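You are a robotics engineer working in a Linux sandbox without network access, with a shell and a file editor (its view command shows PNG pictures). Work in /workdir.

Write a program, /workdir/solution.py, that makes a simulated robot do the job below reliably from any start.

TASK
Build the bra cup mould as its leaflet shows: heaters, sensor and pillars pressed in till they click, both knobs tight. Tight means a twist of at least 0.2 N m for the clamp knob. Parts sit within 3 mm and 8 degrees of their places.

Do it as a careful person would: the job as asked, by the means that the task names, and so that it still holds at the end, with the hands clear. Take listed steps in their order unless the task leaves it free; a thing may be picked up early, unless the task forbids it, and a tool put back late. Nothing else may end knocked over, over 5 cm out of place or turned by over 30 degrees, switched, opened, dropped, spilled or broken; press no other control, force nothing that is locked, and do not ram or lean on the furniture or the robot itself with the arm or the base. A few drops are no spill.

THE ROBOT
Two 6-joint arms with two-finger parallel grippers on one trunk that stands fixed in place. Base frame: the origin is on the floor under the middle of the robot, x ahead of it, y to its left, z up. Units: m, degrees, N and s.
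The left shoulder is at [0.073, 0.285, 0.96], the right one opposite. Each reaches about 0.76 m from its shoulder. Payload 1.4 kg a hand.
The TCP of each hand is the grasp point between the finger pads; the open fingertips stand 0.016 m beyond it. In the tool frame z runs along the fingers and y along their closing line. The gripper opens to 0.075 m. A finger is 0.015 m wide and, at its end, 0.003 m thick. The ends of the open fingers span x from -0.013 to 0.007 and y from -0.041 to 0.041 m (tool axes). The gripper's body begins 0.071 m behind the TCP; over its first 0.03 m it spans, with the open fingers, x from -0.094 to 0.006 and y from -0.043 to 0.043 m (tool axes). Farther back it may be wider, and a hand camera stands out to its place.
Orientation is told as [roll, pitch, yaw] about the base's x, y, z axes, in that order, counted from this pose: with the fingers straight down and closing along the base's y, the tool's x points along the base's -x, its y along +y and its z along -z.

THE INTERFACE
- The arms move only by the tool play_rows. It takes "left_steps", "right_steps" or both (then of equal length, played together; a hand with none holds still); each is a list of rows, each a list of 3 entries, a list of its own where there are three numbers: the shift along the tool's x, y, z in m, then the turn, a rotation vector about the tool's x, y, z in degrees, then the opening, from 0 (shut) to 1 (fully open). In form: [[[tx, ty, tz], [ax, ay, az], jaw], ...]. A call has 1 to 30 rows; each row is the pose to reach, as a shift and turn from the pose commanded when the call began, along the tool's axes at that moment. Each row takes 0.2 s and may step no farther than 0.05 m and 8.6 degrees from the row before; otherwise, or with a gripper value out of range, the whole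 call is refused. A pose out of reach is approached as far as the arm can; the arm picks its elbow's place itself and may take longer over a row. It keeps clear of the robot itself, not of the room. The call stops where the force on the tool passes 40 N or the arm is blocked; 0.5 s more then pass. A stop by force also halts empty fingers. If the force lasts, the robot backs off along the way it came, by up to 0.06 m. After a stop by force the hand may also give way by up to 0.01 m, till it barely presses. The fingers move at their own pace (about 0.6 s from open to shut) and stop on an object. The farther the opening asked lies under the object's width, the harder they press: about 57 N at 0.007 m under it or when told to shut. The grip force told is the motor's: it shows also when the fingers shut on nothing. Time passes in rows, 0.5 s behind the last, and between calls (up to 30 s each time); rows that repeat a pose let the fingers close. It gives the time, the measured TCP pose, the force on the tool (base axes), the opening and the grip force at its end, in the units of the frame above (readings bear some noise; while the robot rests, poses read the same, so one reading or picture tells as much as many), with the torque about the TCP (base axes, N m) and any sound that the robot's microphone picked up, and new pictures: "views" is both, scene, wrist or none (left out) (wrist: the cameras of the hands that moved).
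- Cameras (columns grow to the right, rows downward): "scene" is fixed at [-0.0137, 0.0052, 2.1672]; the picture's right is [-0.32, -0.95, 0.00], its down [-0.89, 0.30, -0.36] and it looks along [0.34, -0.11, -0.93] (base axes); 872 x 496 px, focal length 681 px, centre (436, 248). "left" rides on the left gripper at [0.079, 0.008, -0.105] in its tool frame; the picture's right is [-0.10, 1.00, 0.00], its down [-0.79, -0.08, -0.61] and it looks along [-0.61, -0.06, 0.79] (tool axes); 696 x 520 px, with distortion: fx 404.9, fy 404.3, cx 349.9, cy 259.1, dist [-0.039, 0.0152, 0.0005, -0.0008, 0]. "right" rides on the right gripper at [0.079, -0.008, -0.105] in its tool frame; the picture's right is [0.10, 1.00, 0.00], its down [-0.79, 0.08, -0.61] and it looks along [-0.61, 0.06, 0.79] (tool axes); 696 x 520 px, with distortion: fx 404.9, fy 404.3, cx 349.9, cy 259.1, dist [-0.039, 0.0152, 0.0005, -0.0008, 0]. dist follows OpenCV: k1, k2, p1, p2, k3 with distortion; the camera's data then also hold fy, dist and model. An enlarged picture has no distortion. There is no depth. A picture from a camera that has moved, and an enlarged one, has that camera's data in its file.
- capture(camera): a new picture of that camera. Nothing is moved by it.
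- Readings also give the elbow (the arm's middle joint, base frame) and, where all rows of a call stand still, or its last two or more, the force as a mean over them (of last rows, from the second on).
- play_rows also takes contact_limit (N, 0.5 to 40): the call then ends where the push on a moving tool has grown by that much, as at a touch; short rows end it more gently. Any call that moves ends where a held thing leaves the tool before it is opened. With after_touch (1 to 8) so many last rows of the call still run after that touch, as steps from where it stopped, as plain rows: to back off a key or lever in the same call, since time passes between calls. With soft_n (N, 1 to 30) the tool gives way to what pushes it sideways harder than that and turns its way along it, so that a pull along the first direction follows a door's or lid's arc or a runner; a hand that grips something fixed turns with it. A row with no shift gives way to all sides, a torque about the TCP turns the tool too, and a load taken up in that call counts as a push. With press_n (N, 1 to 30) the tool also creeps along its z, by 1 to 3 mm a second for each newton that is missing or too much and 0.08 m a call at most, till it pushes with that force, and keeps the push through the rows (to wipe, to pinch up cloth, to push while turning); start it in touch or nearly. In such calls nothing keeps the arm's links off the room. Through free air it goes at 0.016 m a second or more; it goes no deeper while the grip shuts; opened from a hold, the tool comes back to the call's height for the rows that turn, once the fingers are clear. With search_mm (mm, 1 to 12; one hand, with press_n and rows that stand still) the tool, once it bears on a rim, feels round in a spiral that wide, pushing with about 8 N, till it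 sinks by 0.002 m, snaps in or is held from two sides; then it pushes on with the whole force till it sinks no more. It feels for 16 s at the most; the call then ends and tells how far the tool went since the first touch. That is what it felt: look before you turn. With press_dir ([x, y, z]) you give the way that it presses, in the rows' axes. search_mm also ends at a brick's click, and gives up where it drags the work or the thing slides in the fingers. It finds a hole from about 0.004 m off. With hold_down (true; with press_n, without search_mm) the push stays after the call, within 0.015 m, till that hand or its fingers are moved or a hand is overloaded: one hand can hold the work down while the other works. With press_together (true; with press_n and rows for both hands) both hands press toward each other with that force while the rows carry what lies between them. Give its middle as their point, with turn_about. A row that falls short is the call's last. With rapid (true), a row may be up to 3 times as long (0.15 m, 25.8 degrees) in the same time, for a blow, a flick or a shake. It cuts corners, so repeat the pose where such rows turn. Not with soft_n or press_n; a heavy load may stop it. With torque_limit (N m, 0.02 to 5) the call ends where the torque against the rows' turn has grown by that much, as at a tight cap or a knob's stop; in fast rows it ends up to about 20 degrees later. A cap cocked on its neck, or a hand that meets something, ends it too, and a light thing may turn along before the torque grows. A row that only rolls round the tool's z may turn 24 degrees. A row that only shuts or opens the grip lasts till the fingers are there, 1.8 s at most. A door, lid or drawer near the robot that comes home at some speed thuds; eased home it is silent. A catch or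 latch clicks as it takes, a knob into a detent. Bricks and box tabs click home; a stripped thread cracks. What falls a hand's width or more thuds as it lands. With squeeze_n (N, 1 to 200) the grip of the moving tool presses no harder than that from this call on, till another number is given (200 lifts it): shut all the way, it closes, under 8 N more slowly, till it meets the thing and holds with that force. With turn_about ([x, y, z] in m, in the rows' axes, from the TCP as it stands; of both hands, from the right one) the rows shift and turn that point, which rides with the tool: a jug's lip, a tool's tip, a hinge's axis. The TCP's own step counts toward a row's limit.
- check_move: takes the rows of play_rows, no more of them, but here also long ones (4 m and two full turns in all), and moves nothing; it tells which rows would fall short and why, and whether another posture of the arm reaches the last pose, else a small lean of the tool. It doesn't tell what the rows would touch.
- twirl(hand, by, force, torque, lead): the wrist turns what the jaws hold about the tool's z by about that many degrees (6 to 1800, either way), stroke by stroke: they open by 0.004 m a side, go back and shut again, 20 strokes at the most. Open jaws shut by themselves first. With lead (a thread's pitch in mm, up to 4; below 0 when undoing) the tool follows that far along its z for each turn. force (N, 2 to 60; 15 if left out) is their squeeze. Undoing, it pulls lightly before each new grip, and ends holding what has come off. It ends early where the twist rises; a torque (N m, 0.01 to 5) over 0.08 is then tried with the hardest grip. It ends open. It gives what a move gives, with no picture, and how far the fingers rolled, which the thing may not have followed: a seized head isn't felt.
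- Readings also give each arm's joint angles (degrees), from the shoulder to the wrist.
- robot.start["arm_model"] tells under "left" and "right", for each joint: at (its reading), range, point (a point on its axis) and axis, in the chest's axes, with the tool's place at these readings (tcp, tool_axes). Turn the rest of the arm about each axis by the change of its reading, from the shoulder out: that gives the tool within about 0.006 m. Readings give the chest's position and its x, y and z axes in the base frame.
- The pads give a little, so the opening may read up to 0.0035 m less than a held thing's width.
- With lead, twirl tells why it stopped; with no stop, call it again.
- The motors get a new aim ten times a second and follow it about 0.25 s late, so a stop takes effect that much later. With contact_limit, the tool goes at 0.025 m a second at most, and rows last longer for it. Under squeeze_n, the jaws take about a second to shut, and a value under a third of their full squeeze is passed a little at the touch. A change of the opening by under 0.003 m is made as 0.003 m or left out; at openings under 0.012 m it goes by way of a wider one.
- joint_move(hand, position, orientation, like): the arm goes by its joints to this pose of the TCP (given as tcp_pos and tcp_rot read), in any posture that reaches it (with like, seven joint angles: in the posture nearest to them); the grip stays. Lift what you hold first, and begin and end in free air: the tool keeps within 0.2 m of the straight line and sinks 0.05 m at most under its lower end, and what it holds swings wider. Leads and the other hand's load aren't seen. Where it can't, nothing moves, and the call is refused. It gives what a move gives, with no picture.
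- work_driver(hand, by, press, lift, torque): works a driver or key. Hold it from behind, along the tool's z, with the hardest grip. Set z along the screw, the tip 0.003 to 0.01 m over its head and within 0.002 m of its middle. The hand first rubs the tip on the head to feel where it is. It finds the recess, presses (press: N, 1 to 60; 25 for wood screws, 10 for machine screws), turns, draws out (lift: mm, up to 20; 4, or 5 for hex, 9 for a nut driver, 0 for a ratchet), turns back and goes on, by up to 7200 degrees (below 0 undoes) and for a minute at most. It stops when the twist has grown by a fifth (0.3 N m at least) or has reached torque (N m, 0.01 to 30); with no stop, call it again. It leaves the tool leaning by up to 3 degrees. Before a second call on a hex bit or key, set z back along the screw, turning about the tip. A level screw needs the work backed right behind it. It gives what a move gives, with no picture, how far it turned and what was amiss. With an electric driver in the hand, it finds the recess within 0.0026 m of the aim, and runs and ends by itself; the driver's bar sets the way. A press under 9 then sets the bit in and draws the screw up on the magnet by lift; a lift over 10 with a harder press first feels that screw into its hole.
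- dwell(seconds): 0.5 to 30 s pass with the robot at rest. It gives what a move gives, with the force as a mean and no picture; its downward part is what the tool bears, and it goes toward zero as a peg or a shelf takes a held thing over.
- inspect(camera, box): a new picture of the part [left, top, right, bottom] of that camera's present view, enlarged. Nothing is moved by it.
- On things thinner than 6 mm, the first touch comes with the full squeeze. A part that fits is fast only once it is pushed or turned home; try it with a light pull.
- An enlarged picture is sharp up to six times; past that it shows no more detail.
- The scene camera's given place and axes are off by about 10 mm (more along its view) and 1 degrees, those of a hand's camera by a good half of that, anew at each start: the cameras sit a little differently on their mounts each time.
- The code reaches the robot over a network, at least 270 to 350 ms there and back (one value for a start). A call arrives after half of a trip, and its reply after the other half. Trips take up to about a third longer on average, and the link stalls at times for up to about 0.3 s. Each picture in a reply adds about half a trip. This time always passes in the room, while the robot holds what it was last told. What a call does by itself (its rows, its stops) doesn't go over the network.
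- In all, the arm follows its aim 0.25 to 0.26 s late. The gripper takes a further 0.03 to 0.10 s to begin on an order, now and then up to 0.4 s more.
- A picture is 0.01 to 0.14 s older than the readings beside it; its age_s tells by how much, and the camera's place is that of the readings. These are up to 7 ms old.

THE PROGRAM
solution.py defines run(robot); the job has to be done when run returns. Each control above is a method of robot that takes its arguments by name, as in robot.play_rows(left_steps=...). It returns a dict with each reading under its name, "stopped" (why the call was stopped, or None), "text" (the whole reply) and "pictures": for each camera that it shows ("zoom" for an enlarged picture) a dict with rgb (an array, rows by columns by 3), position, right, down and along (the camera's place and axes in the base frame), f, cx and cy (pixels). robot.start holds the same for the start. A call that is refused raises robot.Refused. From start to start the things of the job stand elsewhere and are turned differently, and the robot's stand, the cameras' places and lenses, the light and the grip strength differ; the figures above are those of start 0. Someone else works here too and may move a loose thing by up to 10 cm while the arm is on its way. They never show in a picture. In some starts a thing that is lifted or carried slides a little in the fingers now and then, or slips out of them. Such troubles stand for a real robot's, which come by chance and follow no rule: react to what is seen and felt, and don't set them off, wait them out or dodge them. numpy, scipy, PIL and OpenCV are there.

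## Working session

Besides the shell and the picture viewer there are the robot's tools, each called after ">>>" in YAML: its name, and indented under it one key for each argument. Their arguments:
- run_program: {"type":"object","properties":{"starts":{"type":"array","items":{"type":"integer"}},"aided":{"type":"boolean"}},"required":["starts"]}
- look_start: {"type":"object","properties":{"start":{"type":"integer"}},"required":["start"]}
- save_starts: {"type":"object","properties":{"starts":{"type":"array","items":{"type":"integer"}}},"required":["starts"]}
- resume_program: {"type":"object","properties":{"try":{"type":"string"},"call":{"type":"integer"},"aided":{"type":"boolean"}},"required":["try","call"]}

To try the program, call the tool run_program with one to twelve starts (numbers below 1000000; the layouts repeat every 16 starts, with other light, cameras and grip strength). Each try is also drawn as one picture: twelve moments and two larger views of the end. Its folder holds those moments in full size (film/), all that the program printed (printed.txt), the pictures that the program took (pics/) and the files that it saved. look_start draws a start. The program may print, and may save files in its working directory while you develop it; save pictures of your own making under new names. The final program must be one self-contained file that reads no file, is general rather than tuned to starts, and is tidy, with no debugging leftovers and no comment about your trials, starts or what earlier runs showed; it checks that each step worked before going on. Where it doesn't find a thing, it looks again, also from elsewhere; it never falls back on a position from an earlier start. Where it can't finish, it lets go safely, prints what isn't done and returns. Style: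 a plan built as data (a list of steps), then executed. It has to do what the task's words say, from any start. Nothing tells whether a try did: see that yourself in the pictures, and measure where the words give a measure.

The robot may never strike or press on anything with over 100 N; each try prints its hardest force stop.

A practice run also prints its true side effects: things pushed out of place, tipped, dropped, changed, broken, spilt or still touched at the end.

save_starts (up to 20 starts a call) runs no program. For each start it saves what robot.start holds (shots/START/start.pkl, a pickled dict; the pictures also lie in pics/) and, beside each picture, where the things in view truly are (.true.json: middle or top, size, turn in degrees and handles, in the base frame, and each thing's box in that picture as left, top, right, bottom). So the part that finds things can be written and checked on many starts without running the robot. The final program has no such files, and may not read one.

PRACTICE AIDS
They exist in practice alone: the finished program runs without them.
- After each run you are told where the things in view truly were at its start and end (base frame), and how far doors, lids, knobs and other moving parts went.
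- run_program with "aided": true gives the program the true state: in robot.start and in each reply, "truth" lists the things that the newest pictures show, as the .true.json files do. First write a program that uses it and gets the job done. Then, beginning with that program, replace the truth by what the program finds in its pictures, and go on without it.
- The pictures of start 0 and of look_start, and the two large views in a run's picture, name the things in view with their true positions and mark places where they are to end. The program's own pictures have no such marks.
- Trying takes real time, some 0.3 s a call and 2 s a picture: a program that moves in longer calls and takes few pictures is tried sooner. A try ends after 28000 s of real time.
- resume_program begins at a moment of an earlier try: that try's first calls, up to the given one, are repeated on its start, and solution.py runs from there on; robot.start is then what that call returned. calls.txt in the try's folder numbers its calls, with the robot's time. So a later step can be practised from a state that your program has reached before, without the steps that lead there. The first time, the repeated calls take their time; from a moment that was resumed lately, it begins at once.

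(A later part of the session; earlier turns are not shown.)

```bash
cd /workdir; cat dev/src/00_head.py dev/src/40_models.py dev/src/45_finding.py
```

```text
"""Builds the bra cup mould of the leaflet with two soft arms.

The world frame is the robot's base frame, levelled on the mould's plate. All lengths are in
metres and all angles in radians. Poses are 4 x 4 matrices, or stacks of them.
"""
import contextlib
import itertools
from dataclasses import dataclass, field, replace
from functools import cached_property, lru_cache

import cv2
import numpy as np
from scipy.optimize import least_squares
from scipy.spatial import cKDTree
from scipy.spatial.transform import Rotation

MM = 0.001
DEG = np.pi / 180
TABLE = 0.74
X, Y, Z = np.eye(3)


class Trouble(Exception):
    """A step did not work as meant."""
# ------------------------------------------------------------------ the parts


def rectangle(x, y, z):
    corners = [(x, y, z), (-x, y, z), (-x, -y, z), (x, -y, z)]
    return list(zip(corners, corners[1:] + corners[:1]))


def slab(x, y, z, holes=(), dark=1):
    """A block from its half sizes and its range in z, with (x, y, radius) holes; all in mm."""
    x, y, z = x * MM, y * MM, np.multiply(z, MM)
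    return Shape(box((-x, x), (-y, y), z), [(a * MM, b * MM, z[1], r * MM, dark, 0) for a, b, r in holes],
                 lines=rectangle(x, y, z[1]))


def turned(profile, rings):
    """A round body from its (radius, z) profile and the (radius, z, bevel) rings that show, in mm."""
    shape = Shape(Solids(), [np.multiply((0, 0, z, r, 0, bevel), MM) for r, z, bevel in rings])
    for (r0, z0), (r1, z1) in itertools.pairwise(np.multiply(profile, MM)):
        if z1 > z0 + 2.5 * MM:
            shape.cones.append((0, 0, z0, r0, z1, r1))
        if z1 > z0:
            steps = np.linspace((r0, z0), (r1, z1), int(abs(r1 - r0) / (4 * MM)) + 2)
            for low, high in itertools.pairwise(steps):
                shape.solids += cylinder(min(low[0], high[0]), (low[1], high[1]))
    return shape


def headed(pin, head):
    """A pin with a head, from their radii in mm."""
    return turned([(pin - 0.7, 0), (pin, 1), (pin, 17), (head, 17), (head, 35.5), (head - 1.4, 37)],
                  [(pin, 0, -0.9), (pin, 17, 0), (head, 17, 0), (head, 37, 1.4)])


@dataclass
class Grasp:
    """The tool's pose on a part, the width held, the opening beforehand and a cost.

    A grasp that is not firm serves only to move a part over the table.
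    """
    pose: np.ndarray
    width: float
    opening: float
    cost: float = 0.0
    firm: bool = True


def pinch(at, lean, bite, width, cost=0.0, play=16):
    """Fingers that lean about their closing line and reach past a point by bite; in mm and degrees."""
    T = at @ tool_axes(0, lean * DEG) @ shift(-1.0 * MM, 0, (bite - 16) * MM)
    return Grasp(T, width * MM, min((width + play) * MM, FULL_OPENING), cost)


def low_bite(depth, tilt):
    """The bite that takes the fingertips' lowest corner a depth below the point, at a tilt."""
    return (depth - 6 * abs(np.sin(tilt * DEG))) / np.cos(tilt * DEG)


def rod_grasps(radius, height, bite, lying_height):
    """Grasps of a round part: from above while it stands, and by the fingertips while it lies."""
    grasps = []
    for play, cost in ((16, 0.0), (9, 0.4)):
        grasps += [pinch(shift(z=height * MM), lean, bite, 2 * radius, cost, play) for lean in (-30, -15, 0, 15, 30, 40, 50, 58)]
        grasps += [pinch(shift(z=lying_height * MM), lean, low_bite(radius - 1.2, abs(lean) - 90), 2 * radius, cost + 0.3, play)
                   for lean in (-115, -90, -65, -45, -37, 56, 70, 90, 115, 143)]
    return grasps


def rest_pose(height, tilt, spot):
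    """A part tilted by some degrees, with the point spot of its axis at a height; in mm."""
    return shift(z=height * MM) @ rot("y", tilt * DEG) @ shift(z=-spot * MM)


@dataclass(eq=False)
class Kind:
    """A kind of thing: how it looks, how it may lie about and how it may be held.

    tint names its colour and size is how wide that shows. rests tell its poses on a level surface, and
    symmetry by how many degrees it may be turned about its axis. patch is a part of it by whose colour
    it is told from other things: that colour, and a radius and two heights in mm. lean is by how many
    degrees it may lean and still go into a seat.
    """
    name: str
    count: int
    shape: Shape
    tint: str
    size: float
    rests: list
    grasps: list = field(default_factory=list)
    squeeze: float = 200
    mass: float = 0.0
    symmetry: int = 15
    patch: tuple = ()
    lean: int = 8

    @property
    def round(self):
        return self.symmetry < 180

    @property
    def small(self):
        return self.size < 0.03

    @property
    def middle(self):
        return self.rests[0][2] * MM

    @property
    def radius(self):
        return self.shape.solids.halves[:, 0].max()

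    @property
    def length(self):
        return np.max(self.shape.solids.poses[:, 2, 3] + self.shape.solids.halves[:, 2])

    @property
    def spread(self):
        """How widely and in what steps its outline is sought round a first guess, in mm."""
        return (32, 4) if not self.tint else (4.5, 2.25) if self.small else (20, 5) if self.round else (72, 8)

    def looks(self, pictures, point):
        """The pictures and the shape by which it is sought at a point: from near, a spring's coil would mislead."""
        if self is SPRING and min(picture.pixel_size(point) for picture in pictures) < 0.65 * MM:
            return [picture.blue_things for picture in pictures], SPRING_SHADOW
        return pictures, self.shape

    @property
    def spins(self):
        return rot("z", np.arange(0, 360, self.symmetry) * DEG)


PLATE_TOP = TABLE + 21 * MM
FRAME_TOP = PLATE_TOP + 52 * MM
PILLAR_HOLES = [(62, 122), (62, -122), (-62, 122), (-62, -122)]
HEATER_HOLES = [(66, 64), (66, -64), (-66, 64), (-66, -64)]
DIE_HOLES = [(0, -64), (0, 64)]
SENSOR_HOLES = [(-30, 0)]
STUDS = [(62, 0), (-62, 0)]
PLATE_HOLES = [(*at, radius) for holes, radius in ((PILLAR_HOLES, 6), (HEATER_HOLES, 5.1), (DIE_HOLES, 15.2), (SENSOR_HOLES, 3.1))
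               for at in holes]
STUD = turned([(4, 0), (4, 65), (3, 66)], [(4, 66, 1)])
PLATE = Kind("plate", 1, slab(80, 138, (-21, 0), PLATE_HOLES).plus(STUD, (62 * MM, 0, 0)).plus(STUD, (-62 * MM, 0, 0)), "", 0.16,
             [(21, 0, 0)], symmetry=360)
HEATER = Kind("heater", 4, headed(5, 8), "white", 14 * MM,
              [(8, 90, 27), (10, 180, 27)], rod_grasps(8, 29, 6, 27), patch=("brass", 3, 3, 15))
SENSOR = Kind("sensor", 1, headed(3, 6.5), "yellow", 12 * MM,
              [(6.5, 90, 27), (10, 180, 27)], rod_grasps(6.5, 29, 6, 27), patch=("yellow", 4, 19, 35))
PILLAR = Kind("pillar", 4, turned([(4, 0), (6, 2), (6, 83), (4, 85)], [(6, 0, -2), (6, 83, 0), (4, 85, 0)]), "", 12 * MM,
              [(6, 90, 42.5)], rod_grasps(6, 66, 13, 58), mass=0.07, lean=4)
SPRING = Kind("spring", 4, turned([(10, 0), (10, 46)], [(10, 0, 0), (10, 46, 0), (6.6, 46, 0)]), "blue", 18 * MM,
              [(23, 0, 23), (10, 90, 23)], rod_grasps(10, 35, 9, 30), squeeze=25, patch=("blue", 8, 3, 44), lean=12)
SPRING_SHADOW = replace(turned([(9.8, 2), (9.8, 43)], [(9.8, 2, 0), (9.8, 43, 0)]), shadow=True)
KNOB = Kind("knob", 2, turned([(9, 0), (9, 4), (14, 4), (14, 14)], [(14, 4, 0), (14, 14, 0), (4.3, 14, 0)]), "black", 22 * MM,
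            [(10, 0, 10)], [pinch(shift(z=11 * MM), lean, low_bite(9, lean), 28, cost, play)
                           for play, cost in ((16, 0.0), (9, 0.4)) for lean in (-20, -10, 0, 10, 20, 30, 36, 40, 42, 44, 47, 53)],
            patch=("dark", 9, 6, 12), lean=4)
DIE = Kind("die", 2, turned([(14.7, 0), (14.7, 11), (26, 14.5), (41, 27.5), (49.5, 41), (52, 56)], [(52, 56, 0), (46.8, 56, 0)]), "steel", 0.07,
           [(30, 0, 28), (40, 0, 28), (31, 22, 28), (30, 43, 28)],
           [pinch(shift(0, side * 48 * MM, 48 * MM) @ rot("x", -side * 10 * DEG), lean, 10, 7, max(0, -1 - lean / 10), 20)
            for side in (-1, 1) for lean in range(-40, 51, 10)], mass=0.2, lean=20)
FRAME_HOLES = [(*at, radius) for holes, radius in ((PILLAR_HOLES, 6.5), (STUDS, 4.9), (DIE_HOLES, 48.4)) for at in holes]
FRAME = Kind("frame", 1, slab(80, 138, (0, 6), FRAME_HOLES, 0).plus(slab(23, 7.5, (6, 28)), (0, 0, 0)), "red", 0.16,
             [(6, 0, 6), (18, 0, 6)],
             [pinch(shift(z=19 * MM) @ rot("z", turn * DEG), lean, low_bite(10, lean), width, cost)
              for turn, width, cost in ((0, 15, 0.0), (90, 46, 0.3)) for lean in range(-30, 51, 10)], mass=0.4, symmetry=180, lean=4)
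RACK_PILLARS = [(35, y) for y in (100, 50, 0, -50)]
RACK_HOLES = {HEATER: [(-35, y) for y in (100, 50, 0, -50)], SENSOR: [(0, -100)], PILLAR: RACK_PILLARS}
RACK = Kind("rack", 1, slab(60, 125, (-22, 0), [(*at, 6.15) for at in RACK_HOLES[HEATER]] + [(0, -100, 4.1)]), "wood", 0.12,
            [(22, 0, 0)], symmetry=360)
DIE_RACK = Kind("die rack", 1, slab(41, 120, (-22, 0), [(0, -70, 16.5), (0, 70, 16.5)]), "wood", 0.07,
                [(22, 0, 0)], symmetry=360)
# Seats in a host: their places, the height of the part's lowest tip there and how deep it goes, in mm.
SEATS = {(PLATE, HEATER): (HEATER_HOLES, -17, 17), (PLATE, SENSOR): (SENSOR_HOLES, -17, 17),
         (PLATE, PILLAR): (PILLAR_HOLES, -16, 16), (PLATE, DIE): (DIE_HOLES, -10, 10),
         (PLATE, SPRING): (PILLAR_HOLES, 0, 69), (PLATE, FRAME): ([(0, 0)], 46, 23), (PLATE, KNOB): (STUDS, 59.5, 7),
         (RACK, HEATER): (RACK_HOLES[HEATER], -17, 17), (RACK, SENSOR): (RACK_HOLES[SENSOR], -17, 17),
         (RACK, PILLAR): (RACK_PILLARS, -17.5, 17.5), (DIE_RACK, DIE): ([(0, -70), (0, 70)], -10, 10)}
SNAPS = (HEATER, SENSOR, PILLAR)
PARTS = (HEATER, SENSOR, PILLAR, DIE, SPRING, FRAME, KNOB)

# The leaflet stands on the middle of its foot. Its edges and ruled lines run between (y, z) ends, in mm.
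LEAFLET_SETBACK, TABLE_DEPTH = 0.385, 0.595
LEAFLET_LEAN = rot("y", 29.5 * DEG)
LEAFLET_LINES = ([[(y, low), (y, 260)] for y, low in ((-210, 0), (-101, 96), (0, 8), (101, 96), (210, 0))]
                 + [[(-210, z), (210, z)] for z in (0, 96, 185)] + [[(-41, 12), (-41, 80)], [(-41, 80), (-158, 80)]])
LEAFLET = Shape(box((0, 0.15), (-0.21, 0.21), (0, 0.3)).at(LEAFLET_LEAN),
                lines=[apply(LEAFLET_LEAN, np.c_[[0, 0], ends] * MM) for ends in LEAFLET_LINES])
# What the arms keep off round the table, seen from the plate: other work, a shelf and a column.
NEIGHBOURS = (box((-0.4, 0.5), (-1.3, -0.69), (-0.1, 0.19)) + box((0.37, 0.9), (-1.3, 1.0), (-0.1, 0.2))
              + box((-0.035, 0.6), (0.535, 1.0), (-0.7, 1.2)))
WIDE_LEAFLET = box((0, 0.15), (-0.28, 0.28), (0, 0.3)).at(shift(0.11, 0, -0.021) @ LEAFLET_LEAN)
TRUNK = box((-0.3, 0.1), (-0.1, 0.1), (0.0, 1.6)) + cylinder(0.08, (0.9, 1.04), 0.06, 0.3) + cylinder(0.08, (0.9, 1.04), 0.06, -0.3)
# ------------------------------------------------------------------ finding things

PLAIN = 1.45  # the merit of a fit above which it hardly ever is a mistake


def overhead(picture, height, step):
    """Pixels of a grid on a level plane round the picture's middle, and which of them show."""
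    middle = picture.on_level(picture.centre * [1, 0.7], height)
    middle = picture.eye + (middle - picture.eye) * min(1.0, 0.5 / np.linalg.norm(middle - picture.eye))
    radius = np.clip(1.1 * np.linalg.norm(middle - picture.eye), 0.15, 0.32)
    x, y = np.meshgrid(*[np.arange(v - radius, v + radius, step) for v in middle[:2]])
    points = np.stack([x, y, np.full(x.shape, height)], -1)
    pixels = picture.project(points)
    steep = picture.eye[2] - height > 0.3 * np.linalg.norm(points - picture.eye, axis=2)
    return points, pixels, picture.sees(pixels) & steep & (picture.sample(picture.clear, pixels) > 0)


def tint_amount(tone, tint):
    """How much of a tint each tone has, counted from the table's: 1 is just enough."""
    red, green, blue = np.moveaxis(tone, -1, 0)
    return np.clip({"blue": (blue - red) / 0.35,
                    "yellow": (green - blue - np.abs(red - green)) / 0.35,
                    "brass": (red - blue) / 0.06,
                    "red": (red - green - np.abs(green - blue)) / 0.2,
                    "steel": np.minimum(blue - red, 0.1) / 0.06,
                    "wood": np.minimum(red - green, green - blue) / 0.07,
                    "dark": -np.maximum(red, blue) / 0.25}[tint], 0, 2.5)


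def tint_map(tone, shown, tint):
    """How much each pixel has of a tint; white and black are told from what lies round them."""
    if tint not in ("white", "black"):
        return tint_amount(tone, tint)
    light = tone.mean(2)
    coarse = np.where(shown, light, np.median(light[shown]))[::3, ::3]
    around = cv2.medianBlur(np.clip(128 + 60 * coarse, 0, 255).astype(np.uint8), 15)
    contrast = light - (cv2.resize(around, light.shape[::-1]) - 128.0) / 60
    colourless = np.abs(tone[..., 0] - tone[..., 2]) < 0.25
    return colourless * np.clip(contrast / (0.1 if tint == "white" else -0.4), -1, 2.5)


def colour_share(pictures, kind, T, others):
    """The least share of a part's patch that has its colour, in those pictures that show enough of it."""
    tint, radius, low, high = kind.patch
    angles, heights = grid(np.arange(0, 360, 45) * DEG, np.linspace(low, high, 7))
    points = apply(T, np.c_[radius * np.cos(angles), radius * np.sin(angles), heights] * MM)
    head = cylinder(kind.radius, ((high + 2) * MM, kind.length)).at(T) if kind is HEATER else Solids()
    shares = []
    for picture in pictures:
        pixels = picture.project(points)
        pixels = pixels[picture.sees(pixels) & ~(others + head + picture.screen).hide(points, picture.eye, -0.9 * MM)]
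        if len(pixels) > 0.25 * len(points):
            shares.append(np.mean(tint_amount(picture.sample(picture.tone, pixels[None]) - picture.table_tone, tint) > 1))
    return min(shares, default=np.nan)


def fit_thing(pictures, kind, start, twists, reach, others):
    """Fit a thing's outline; a fit that lies on the wrong colour has no support."""
    fit = fit_outline(*kind.looks(pictures, start[:3, 3]), start, twists, reach, others)
    if kind.patch:
        fit.colour = colour_share(pictures, kind, fit.pose, others)
        fit.support *= not fit.colour < 0.4
    return fit


def seeds(picture, kind, level):
    """Points at which a thing of this kind may show: by its colour, or else all over."""
    step = max(kind.size / 12, 1.2 * MM)
    points, pixels, shown = overhead(picture, level + kind.rests[0][0] * MM, step)
    if not shown.any():
        return np.zeros((0, 3))
    if not kind.tint:
        every = int(0.06 / step)
        return points[::every, ::every][cv2.dilate(shown.astype(np.uint8), disc(every // 3))[::every, ::every] > 0]
    amount = shown * tint_map(picture.sample(picture.tone, pixels) - picture.table_tone, shown, kind.tint)
    amount = cv2.GaussianBlur(amount.astype(np.float32), (0, 0), 0.3 * kind.size / step)
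    if kind is DIE:
        return points[::7, ::7][amount[::7, ::7] > 0.6]
    peaks = (amount > 0.7) & (amount >= cv2.dilate(amount, disc(int(0.9 * kind.size / step))))
    return points[peaks][np.argsort(-amount[peaks])]


def slack_of(kind, scale=1.0):
    """How far a thing's pose may be off from where it was thought to lie."""
    if kind is DIE:
        return freedom([4 * scale] * 3, [6 * scale] * 3)
    if kind.round:
        return freedom([3 * scale, 3 * scale, 1.0], [0.5, 0.5, 6 * scale])
    return freedom([4 * scale, 4 * scale, 3 if kind is FRAME else 1.5], [2 if kind is FRAME else 0.3] * 2 + [2 * scale])


def nearest_rest(kind, T):
    return min(kind.rests, key=lambda rest: abs(np.cos(rest[1] * DEG) - T[2, 2]))


def rested(kind, T):
    """The pose nearest to T in which a small part lies or stands flat on the table or on the mould."""
    height, tilt, spot = nearest_rest(kind, T)
    x, y, z = (T @ shift(z=spot * MM))[:3, 3]
    level = min((TABLE, PLATE_TOP, FRAME_TOP), key=lambda level: abs(z - height * MM - level))
    return shift(x, y, level) @ rot("z", np.arctan2(T[1, 2], T[0, 2])) @ rest_pose(height, tilt, spot)


def refit(pictures, kind, start, others, scale=1.0, tries=4):
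    """The best of a few fits of a thing that lies near a pose."""
    twists, chance = slack_of(kind, scale), np.random.default_rng(0)
    best = fit_thing(pictures, kind, start, twists, 5 * MM * scale, others)
    for _ in range(tries - 1):
        nudged = moved(best.pose, twists @ chance.normal(size=6) * [1, 1, kind is DIE, kind is DIE, kind is DIE, 1])
        best = max(best, fit_thing(pictures, kind, nudged, twists, 3 * MM, others), key=lambda fit: fit.support)
    return best


def sightings(picture, kind, level, points, others):
    """Fits of things of a kind that rest on a level near some points, the best first."""
    spread, step = kind.spread
    offsets = np.stack(grid(*[np.arange(-spread, spread + 1e-6, step) * MM] * 2, [0.0]), 1)
    guesses = []
    for pixel in picture.project(points):
        poses = []
        for height, tilt, spot in kind.rests:
            headings = np.arange(0, 360, 4 if not kind.round else 15 if tilt % 180 else 360) * DEG
            place = picture.on_level(pixel, level + height * MM)
            poses += list(shift(*place[:2], level) @ rot("z", headings) @ rest_pose(height, tilt, spot))
        guesses += search_outline(*kind.looks([picture], place), poses, offsets, 0.7 * step * MM, 3)
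    guesses.sort(key=lambda guess: -guess[0])
    fits = [fit_thing([picture], kind, T, slack_of(kind), 1.2 * step * MM, others)
            for score, T in guesses[:3 * kind.count + 6] if score > 0.15]
    return sorted(fits, key=lambda fit: -fit.merit)


@dataclass(eq=False)
class Thing:
    """A thing on the bench, with the merit of its sighting; it is sure once seen plainly, and lost when no longer there.

    It may sit in a host; it is placed in its seat of the mould, and then done.
    """
    kind: Kind
    pose: np.ndarray
    merit: float = 0.0
    host: "Thing" = None
    sure: bool = False
    placed: bool = False
    done: bool = False
    lost: bool = False

    @property
    def solids(self):
        return self.kind.shape.solids.at(self.pose)

    @property
    def middle(self):
        return (self.pose @ shift(z=self.kind.middle))[:3, 3]


@dataclass(eq=False)
class Place:
    """Where a thing may be put, on the table or so deep into a host, and what that costs."""
    local: np.ndarray
    depth: float = 0.0
    host: Thing = None
    cost: float = 0.0

    @property
    def pose(self):
        return self.host.pose @ self.local if self.host else self.local

    def spun(self, spin):
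        return replace(self, local=self.local @ spin)

    def tool(self, grasp, height=0.0):
        return raised(self.pose @ grasp.pose, height)
```

```bash
cd /workdir; cat dev/src/60_bench.py
```

```text
# ------------------------------------------------------------------ the bench


class Bench:
    """What is known of the work table, and how the arms move over it and look at it."""

    def __init__(self, robot):
        self.arms = [Arm(robot, side) for side in ("right", "left")]
        self.mould = self.table = None
        self.front = -0.2
        self.leaflet = Solids()
        self.unknown = box((0.22, 1.2), (-1.0, 0.7), (TABLE, 0.85))
        self.things = []
        self.spots = self.bare = self.rack_home = None
        self.table_tones = {arm.side: [] for arm in self.arms}
        self.last_pictures = {}
        self.chance = np.random.default_rng(0)
        self.setbacks, self.troubled = 0, False

    def loose(self, kind):
        return [thing for thing in self.things if thing.kind is kind and not thing.done]

    def fitted(self, kind):
        return sum(thing.kind is kind and thing.done for thing in self.things)

    @contextlib.contextmanager
    def supposing(self, without=(), more=()):
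        """For a while, take it that some things are gone and others are there."""
        things = self.things
        self.things = [thing for thing in things if thing not in without] + list(more)
        try:
            yield
        finally:
            self.things = things

    def guests(self, host):
        return [thing for thing in self.things if thing.host is host]

    def solids(self, without=()):
        """Everything on the table."""
        return sum((thing.solids for thing in self.things if thing not in without and not self.holder(thing)), self.leaflet)

    def holder(self, thing):
        return next((arm for arm in self.arms if arm.held is thing), None)

    def other(self, arm):
        return self.arms[arm is self.arms[0]]

    def nearest_arm(self, point):
        """The arm to look at a point with: a near one, and rather the one that is at work."""
        return min(self.arms, key=lambda arm: np.linalg.norm(point - arm.base[:3, 3]) + 0.12 * self.folded(arm))

    def folded(self, arm):
        return np.abs(arm.joints - arm.rest).max() < 8 * DEG

    def obstacles(self, arm, without=()):
        """All but the table top that this arm has to keep off."""
        edge = min(0.18, self.table[0, 3] + self.front - 0.05) if self.mould else 0.18
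        platform = box((-0.2, edge), (-0.47, 0.47), (0.835, 0.9))
        solids = TRUNK + platform + berth(self.other(arm), self.other(arm).rest) + self.unknown + self.solids(without)
        return solids + NEIGHBOURS.at(self.table) if self.mould else solids

    def on_table(self, points, margin=0.0):
        x, y, _ = apply(inverse(self.table), points).T
        return (x > self.front + margin) & (x < self.front + TABLE_DEPTH - margin) & (y > margin - 0.68) & (y < 0.51 - margin)

    def set_pose(self, thing, T):
        """Note a thing's pose; what sits in it goes along."""
        for guest in self.guests(thing):
            guest.pose = T @ inverse(thing.pose) @ guest.pose
        thing.pose = T

    def shape_of(self, host):
        shape = host.kind.shape
        for guest in self.guests(host):
            shape = shape.plus(guest.kind.shape, (inverse(host.pose) @ guest.pose)[:3, 3])
        return shape

    # ---- moving

    def travel(self, arm, goals, opening=None):
        """Take an arm through free air to the first of some postures that it can get to."""
        self.fold(self.other(arm))
        self.steer(arm, goals, arm.opening if opening is None else opening)

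    def fold(self, arm):
        if not self.folded(arm):
            self.steer(arm, [arm.rest], arm.opening)

    def back_off(self, arm, opening):
        """Where an empty hand, or its fingers on their way to an opening, would be close to something, draw it away."""
        solids, present = self.obstacles(arm), hand_balls(arm, arm.opening)
        sweep = np.vstack([present, hand_balls(arm, (arm.opening + opening) / 2), hand_balls(arm, opening)])
        if clearance(arm, arm.joints[None], solids, sweep)[0] < 0.01 or lowest(arm, arm.joints, sweep) < TABLE + 0.015:
            ends = [raised(arm.tool @ shift(z=-back * MM), up * MM) for back, up in ((0, 50), (30, 30), (55, 0), (15, 15))]
            paths = [path for end in ends if arm.room(path := arm.solve(between(arm.tool, end, 5))).min() > 0]
            merits = [np.sum(np.minimum(clearance(arm, path, solids, sweep), 0.01) + 3 * np.minimum(clearance(arm, path, solids, present), 0.004))
                      for path in paths]
            if paths:
                with contextlib.suppress(Trouble):
                    arm.follow(paths[np.argmax(merits)])

    def steer(self, arm, goals, opening):
        if abs(opening - arm.opening) > 5 * MM:
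            self.back_off(arm, opening)
        balls, other = laden_balls(arm, max(arm.width, opening)), self.other(arm)
        solids = self.obstacles(arm) + (Solids() if self.folded(other) else berth(other, other.joints))
        for goal in goals[:6]:
            if arm.lost:
                arm.resync()
            path = route(arm, arm.joints, goal, solids, balls, self.chance)
            if path is not None:
                arm.opening = opening
                try:
                    return arm.follow(path)
                except Trouble:
                    if arm.held:
                        raise
        raise Trouble(f"the {arm.side} arm finds no free way")

    def views_of(self, arm, point, nearest):
        """Postures from which the camera looks down at a point, from about as near as told."""
        for farther in (0.0, 0.05, 0.1, 0.2):
            q = viewpoints(arm, [point], (nearest, nearest + 0.04 + farther), (0, 45 + 100 * farther), self.obstacles(arm), self.chance)
            if len(q) > 20:
                break
        return q

    def view(self, arm, thing, nearest, whim=0.0, like=None):
        """A picture of a thing from a steep and free place, in a posture like the present or a given one, but for a whim."""
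        q = self.views_of(arm, thing.middle, nearest)
        like = (arm.joints if like is None else like) + whim * self.chance.normal(size=6)
        cameras = arm.base @ forward(q) @ arm.mount
        others = self.solids([thing, thing.host, *self.guests(thing)])
        hidden = np.mean([others.hide(cameras[:, :3, 3], point, -3 * MM)
                          for point in apply(thing.pose, np.outer([0.2, 0.8], thing.kind.length * Z))], 0)
        self.travel(arm, q[np.argsort(np.linalg.norm(q - like, axis=1) + 2 * cameras[:, 2, 2] + 3 * hidden)], FULL_OPENING)
        return self.look(arm)

    def look(self, arm):
        picture = arm.look().cover(hand_solids(arm.width).at(arm.tool))
        keep(picture, f"p{arm.robot.n}")  # dev
        return picture

    def watch(self, arm, host, point):
        """An enlarged picture, set right by a host, of a point where an arm works; the resting arm takes it, if it can."""
        watcher = self.other(arm)
        wide = self.last_pictures[watcher.side].at(watcher.tool @ watcher.mount)
        middle, size = wide.project(point), np.array(wide.rgb.shape[1::-1])
        if not (self.folded(watcher) and wide.sees(middle) and np.linalg.norm(point - wide.eye) < 1.0):
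            return []
        half = size * np.clip(0.1 / np.linalg.norm(point - wide.eye), 0.1, 0.2)
        middle = np.clip(middle, half, size - half)
        screen = arm_solids(arm, arm.joints, hand_solids(arm.width)) + hand_solids(watcher.width).at(watcher.tool)
        picture = watcher.zoom(np.r_[middle - half, middle + half]).cover(screen)
        keep(picture, f"p{arm.robot.n}")  # dev
        return self.set_right(picture, host, held_solids(arm))

    def set_right(self, picture, host, others):
        """The picture with its camera placed so that a host shows where it is known to be; none, where it does not show."""
        shape, others = self.shape_of(host), self.solids([host] + self.guests(host)) + others
        offsets = np.stack(grid(*[np.arange(-20, 21, 2) * MM] * 2, [0.0]), 1) @ picture.place[:3, :3].T
        guess = search_outline([picture], shape, host.pose[None], offsets, 1.5 * MM, 1)[0][1]
        fit = fit_outline([picture], shape, guess, freedom([3, 3, 3], [0.4, 0.4, 0.8]), 3 * MM, others)
        log("watch", host.kind.name, round(fit.support, 2), fit.count, mm(difference(fit.pose, host.pose)))  # dev
        if fit.support < 0.4 or fit.count < 60:
            return []
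        return [picture.at(host.pose @ inverse(fit.pose) @ picture.place).cover(picture.screen)]

    # ---- calibrating on the plate

    def see_plate(self, picture, slack):
        """The plate's pose as its holes show in this picture, or None."""
        holes = np.multiply(PLATE_HOLES, MM)
        T, matched = match_holes(picture, holes, PLATE_TOP, slack, self.mould.pose if self.mould else None)
        if len(matched) < 5:
            return None
        points = np.c_[holes[list(matched), :2], np.zeros(len(matched))]
        pixels, twists = np.array(list(matched.values())), freedom([30] * 3, [5] * 3)
        amounts = least_squares(lambda a: np.r_[(picture.project(apply(moved(T, twists @ a), points)) - pixels).ravel(), a],
                                np.zeros(6), loss="soft_l1").x
        fit = fit_outline([picture], PLATE.shape, moved(T, twists @ amounts), freedom([5] * 3, [1.5] * 3), 3 * MM)
        return fit.pose if fit.support > 0.55 else None

    def find_plate(self, arm):
        for x, y in ((0.52, -0.07), (0.45, -0.2), (0.62, -0.1), (0.45, 0.05)) * 2:
            q = viewpoints(arm, [(x, y, PLATE_TOP)], (0.38, 0.44), (15, 45), self.obstacles(arm), self.chance)
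            if len(q):
                self.travel(arm, q[np.abs(q - arm.joints).sum(1).argsort()])
                picture = self.look(arm)
                T = self.see_plate(picture, 0.2)
                if T is not None:
                    self.mould = Thing(PLATE, flat(T, PLATE_TOP), sure=True, done=True)
                    self.things.append(self.mould)
                    arm.calibrate(self.mould.pose @ inverse(T) @ picture.place)
                    self.centre_on(arm)
                    return
        raise Trouble("the plate is not in sight")

    def centre_on(self, arm):
        """Shift and turn the world frame so that this arm's base lies where the robot tells it."""
        change = flat(arm.given_base) @ inverse(flat(arm.base @ rot("z", arm.errors[6])))
        self.mould.pose = change @ self.mould.pose
        arm.views = [(joints, change @ place) for joints, place in arm.views]
        arm.calibrate(arm.views.pop()[1])
        self.table, self.leaflet = self.mould.pose, WIDE_LEAFLET.at(self.mould.pose)

    def calibrate(self, arm, count=9):
        """Look at the plate from postures that differ much and fit the arm's errors; give the pictures."""
        taken, pictures = [arm.joints], []
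        for attempt in range(2 * count):
            q = self.views_of(arm, self.mould.middle, 0.36 - 0.035 * min(len(arm.views), 3))
            novelty = np.linalg.norm((q[:, None] - taken) * [2, 1, 1, 1, 1, 0.5], axis=2).min(1)
            steep = -(arm.base @ forward(q) @ arm.mount)[:, 2, 2]
            self.travel(arm, q[np.argsort(-novelty if arm.views else 0.3 * np.abs(q[:, 4]) - steep - attempt * novelty)])
            taken.append(arm.joints)
            picture = self.look(arm)
            T = self.see_plate(picture, 0.2 if len(arm.views) < 3 else 0.06)
            log(arm.side, attempt, None if T is None else mm(difference(T, self.mould.pose)))  # dev
            if T is not None:
                arm.calibrate(self.mould.pose @ inverse(T) @ picture.place)
                pictures.append(picture)
                if arm is self.arms[0]:
                    self.centre_on(arm)
            if len(arm.views) >= count:
                break
        if len(pictures) < 5:
            raise Trouble(f"the {arm.side} camera does not make out the plate")
        self.last_pictures[arm.side] = pictures[-1]
        arm.rest = watching_posture(arm, self.mould.middle + 0.02 * Z)
        return [p.at(place).cover(p.screen.at(place @ inverse(p.place)))
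                for p, (_, place) in zip(pictures, arm.views[-len(pictures):])]

    def find_leaflet(self, pictures):
        """Place the leaflet, and by it the table's edges."""
        offsets = np.stack(grid(np.arange(-0.05, 0.051, 0.004), np.arange(-0.08, 0.081, 0.005), [0.0]), 1)
        plate = flat(self.mould.pose, TABLE)
        guesses = search_outline(pictures, LEAFLET, plate @ shift(0.148) @ rot("z", np.arange(-10, 11) * DEG), offsets, 3 * MM, 3)
        fit = max((fit_outline(pictures, LEAFLET, T, freedom([3, 3, 1], [0.1, 1, 0.7]), 4 * MM) for _, T in guesses),
                  key=lambda fit: fit.support)
        log("leaflet", fit.support, fit.count, mm(difference(fit.pose, self.mould.pose)))  # dev
        if fit.support > 0.4:
            self.leaflet = LEAFLET.solids.at(flat(fit.pose, TABLE))
        self.front = (inverse(plate) @ fit.pose)[0, 3] - LEAFLET_SETBACK
        spots = np.stack(grid(np.arange(0.1, 1.1, 0.015), np.arange(-1.0, 0.7, 0.015), [TABLE]), 1)
        self.spots = spots[self.on_table(spots, -0.03) & (self.leaflet.distance(spots) > 0.005)]
        self.bare = np.zeros(len(self.spots))

    # ---- finding the parts

    def sight(self, picture, eye, axes):
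        """How well a camera like this picture's would show each spot of the table from a place."""
        rays = self.spots + 0.015 * Z - eye
        length = np.linalg.norm(rays, axis=1)
        pixels = picture.project(picture.eye + rays @ axes @ picture.place[:3, :3].T)
        return (picture.sees(pixels) * picture.sample(picture.open_view, pixels[None])[0]
                * np.clip((-rays[:, 2] / length - 0.35) / 0.35, 0, 1) * np.clip((0.6 - length) / 0.17, 0, 1))

    def scan(self, need, least):
        """Pictures from the places that show most of the spots that need a look."""
        need = need * (self.solids().distance(self.spots + 0.01 * Z) > 0)
        arm = min(self.arms, key=self.folded)
        for _ in range(24):
            options = []
            for hand in (arm, self.other(arm)) if need.max() > 0.3 else ():
                q = viewpoints(hand, self.spots[need > 0.3], (0.3, 0.45), (0, 48), self.obstacles(hand), self.chance)
                for joints, camera in zip(q, hand.base @ forward(q) @ hand.mount):
                    gain = np.minimum(need, self.sight(self.last_pictures[hand.side], camera[:3, 3], camera[:3, :3])).sum()
                    options.append((gain / (1 + 0.08 * np.abs(joints - hand.joints).sum() + 0.6 * (hand is not arm)), hand, joints))
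            if not options or max(option[0] for option in options) < least:
                return
            options.sort(key=lambda option: -option[0])
            arm = options[0][1]
            self.travel(arm, [joints for _, hand, joints in options if hand is arm], FULL_OPENING)
            picture = self.look(arm)
            shown = self.sight(picture, picture.eye, picture.place[:3, :3])
            hidden = self.solids().hide(self.spots + 0.01 * Z, picture.eye)
            need = np.maximum(0, need - shown * np.where(hidden, 0.4, 1.0))
            self.note_table(picture, arm, (shown > 0) & ~hidden)
            yield picture

    def note_table(self, picture, arm, shown):
        """Learn the table's colour, and which of its spots are bare."""
        cells = self.spots[:, None] + np.stack(grid([-5, 0, 5], [-5, 0, 5], [0]), 1) * MM
        tones = picture.sample(picture.tone, picture.project(cells))
        self.table_tones[arm.side].append(tones[shown & self.on_table(self.spots, 0.02) & (np.ptp(tones[:, 4], axis=1) < 0.35), 4])
        known = np.concatenate(self.table_tones[arm.side])
        if len(known):
            arm.table_tone[:] = np.median(known, 0)
        hue = np.sort(np.ptp(tones - arm.table_tone, axis=2), 1)[:, -3]
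        self.bare += shown * np.where(hue < 0.12, 1.0, -1.0)

    def note(self, thing, fit, others):
        """Note a sighted thing, unless it fits badly, lies in something or is known better already."""
        hull = np.r_[skin(thing.solids), [thing.middle]]
        twins = [twin for twin in self.things if twin.kind is thing.kind
                 and (twin.solids.distance(hull).min() < -1.5 * MM or np.linalg.norm(twin.middle - thing.middle) < 0.7 * thing.kind.size)]
        if (fit.support > 0.55 and fit.count > 20 and (thing.host or np.mean(others.distance(hull) < -3 * MM) < 0.02)
                and all(twin.merit < fit.merit and not twin.sure for twin in twins)):
            self.things = [other for other in self.things if other not in twins] + [thing]

    def detect(self, picture, kind, level=TABLE):
        """Note the things of a kind that a picture shows on a level."""
        others = self.solids(self.loose(kind) + (self.loose(DIE_RACK) if kind is DIE else self.loose(DIE) * (kind is DIE_RACK)))
        points = seeds(picture, kind, level)
        points = points[self.on_table(points, -0.04) & (others.distance(points) > 2 * MM)]
        points = points[~others.hide(points, picture.eye)]
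        if level > TABLE:
            points = points[others.distance(points * [1, 1, 0] + level * Z) < 2 * MM]
        for fit in sightings(picture, kind, level, points[:24] if kind.tint and kind is not DIE else points, others):
            thing = Thing(kind, rested(kind, fit.pose) if kind.small else fit.pose, fit.merit)
            if self.on_table(thing.middle[None], -0.015)[0] and (fit.colour > 0.4 or not kind.patch):
                self.note(thing, fit, others)

    def detect_seated(self, picture, kind):
        """Note the things of a kind that a picture shows in seats that were taken to be free."""
        for host in [host for host in self.things if (host.kind, kind) in SEATS]:
            for seat in self.seats(host, kind):
                others = self.solids()
                fit = fit_thing([picture], kind, raised(seat.pose, 1.5 * MM), freedom([1.5, 1.5, 3], [2, 2, 0.5]), 4 * MM, others)
                if fit.colour > 0.4 or not kind.patch:
                    self.note(Thing(kind, seat.pose, fit.merit, host, placed=host is self.mould and self.chance.random() < 0.7), fit, others)

    def surroundings(self, thing):
        """What may hide a thing in a picture."""
        return self.solids([thing] + (self.loose(DIE_RACK) if thing.kind is DIE else []))

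    def place_host(self, host, picture, others=None):
        """Correct the pose of the plate or a rack by a picture; tell whether it shows there."""
        fit = fit_outline([picture], self.shape_of(host), host.pose, freedom([3, 3, 1.5], [0.2, 0.2, 0.8]), 6 * MM,
                          self.solids([host] + self.guests(host)) + (others or Solids()))
        log("host", host.kind.name, round(fit.support, 2), fit.count, mm(difference(fit.pose, host.pose)))  # dev
        if fit.support > 0.45:
            self.set_pose(host, fit.pose)
        return fit.support > 0.45

    def locate(self, host):
        """Find the plate or a rack anew after it has moved."""
        arm, shape = self.nearest_arm(host.middle), self.shape_of(host)
        others = self.solids([host] + self.guests(host))
        offsets = np.stack(grid(*[np.arange(-0.114, 0.115, 0.006)] * 2, [0.0]), 1)
        poses = flat(host.pose, TABLE + host.kind.rests[0][0] * MM) @ rot("z", np.arange(-42, 43, 3) * DEG)
        for attempt in range(4):
            picture = self.view(arm, host, 0.3 + 0.02 * attempt, attempt)
            fits = [fit_outline([picture], shape, T, slack_of(host.kind), 7 * MM, others)
                    for _, T in search_outline([picture], shape, poses, offsets, 4 * MM, 5)]
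            fit = max(fits, key=lambda fit: fit.merit)
            log("locate", host.kind.name, round(fit.support, 2), fit.count, mm(difference(fit.pose, host.pose)))  # dev
            if fit.support > 0.7 - 0.05 * attempt and fit.count > 80:
                host.lost = False
                return self.set_pose(host, fit.pose)
        raise Trouble(f"the {host.kind.name} is not in sight")

    def recheck(self, thing, pictures):
        """Correct a thing's pose by close pictures; tell whether the last one shows it there."""
        kind, others, picture = thing.kind, self.surroundings(thing), pictures[-1]
        if thing.host:
            if not self.place_host(thing.host, picture) and len(pictures) == 1 and thing.host is not self.mould:
                thing.host.lost = True
                raise Trouble(f"the {thing.host.kind.name} is not where it was")
            fit = fit_thing([picture], kind, thing.pose, freedom([1.5, 1.5, 2 if kind in SNAPS else 0.5], [0.5] * 3), 3 * MM, others)
        else:
            fit = refit(pictures, kind, thing.pose, others)
            level = min((TABLE, PLATE_TOP, FRAME_TOP), key=lambda level: abs(skin(thing.solids)[:, 2].min() - level)) if kind.small else TABLE
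            for guess in sightings(picture, kind, level, thing.middle[None], others)[:3] if kind.round else ():
                rival = refit(pictures, kind, guess.pose, others, tries=1)
                if rival.merit > 1.15 * fit.merit:
                    fit = rival
        last = fit_thing([picture], kind, fit.pose, 0.5 * slack_of(kind), 3 * MM, others)
        log("recheck", kind.name, round(fit.support, 2), round(last.support, 2), last.count, round(last.colour, 2), mm(difference(fit.pose, thing.pose)))  # dev
        shows = last.support > (0.4 if len(pictures) == 1 else 0.2)
        if kind is PILLAR and not thing.sure:
            shows = last.support > 0.7 and last.count > 60
        if shows:
            thing.sure, thing.pose = True, rested(kind, fit.pose) if kind.small and not thing.host else fit.pose
        return shows

    def missing(self, kind):
        return kind.count - sum(thing.kind is kind and thing.sure for thing in self.things)

    def sift(self, kind, trust, ghosts):
        """Keep the best sighted things of a kind; those with less merit than is trusted have to show from near too."""
        for thing in sorted([thing for thing in self.loose(kind) if not thing.sure], key=lambda thing: -thing.merit):
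            if self.missing(kind) > 0 and sum(np.linalg.norm(thing.middle - ghost) < 0.01 for ghost in ghosts) < 2:
                thing.sure = thing.merit > trust or self.recheck(thing, [self.view(self.nearest_arm(thing.middle), thing, 0.17 + kind.size, 0.3)])
                log("sift", kind.name, round(thing.merit, 2), thing.sure, (thing.middle / MM).round())  # dev
            if not thing.sure:
                ghosts.append(thing.middle)
                self.things.remove(thing)

    def survey(self):
        """Look over the whole table, and again for what is missing."""
        pictures = list(self.scan(np.ones(len(self.spots)), 6))
        for kind in (RACK, FRAME, DIE, DIE_RACK, SPRING, KNOB, SENSOR, HEATER):
            for picture in pictures if self.missing(kind) > 0 else ():
                self.detect(picture, kind)
            for thing in self.loose(kind) if not kind.round else ():
                thing.pose = refit(pictures, kind, thing.pose, self.solids(self.loose(kind))).pose
            self.sift(kind, PLAIN, [])
            if kind is DIE_RACK:
                self.unknown = Solids()
            else:
                self.search(kind)
            for rack in self.loose(RACK) if self.rack_home is None else ():
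                self.rack_home = rack.pose
                self.things += [Thing(PILLAR, seat.pose, host=rack, sure=True) for seat in self.seats(rack, PILLAR)]
        log("survey", len(pictures), [(t.kind.name, round(t.merit, 2), (t.middle / MM).round()) for t in self.things])  # dev

    def search(self, kind, near=None):
        """Look for the missing things of a kind: first round a place, if one is given, then all over."""
        distance = np.linalg.norm(self.spots[:, :2] - near[:2], axis=1) if near is not None else np.full(len(self.spots), np.inf)
        ghosts = []
        for need, least in ((distance < 0.15, 2), (distance >= 0, 8), (distance < 0.25, 2)):
            for picture in self.scan(1.0 * need, least) if self.missing(kind) > 0 else ():
                self.detect_seated(picture, kind)
                for level in (TABLE, PLATE_TOP, FRAME_TOP)[:2 + self.fitted(FRAME) if kind in PARTS else 1]:
                    self.detect(picture, kind, level)
                self.sift(kind, np.inf, ghosts)
                if self.missing(kind) <= 0:
                    return

    def seats(self, host, kind):
        """The host's seats for a kind that are still free."""
        places, height, depth = SEATS[host.kind, kind]
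        seats = [Place(shift(x * MM, y * MM, height * MM), depth * MM, host) for x, y in places]
        taken = [guest for guest in self.guests(host) if guest.kind is kind or host is not self.mould]
        return [seat for seat in seats if all(np.linalg.norm((guest.pose - seat.pose)[:2, 3]) > 0.01 for guest in taken)]
```

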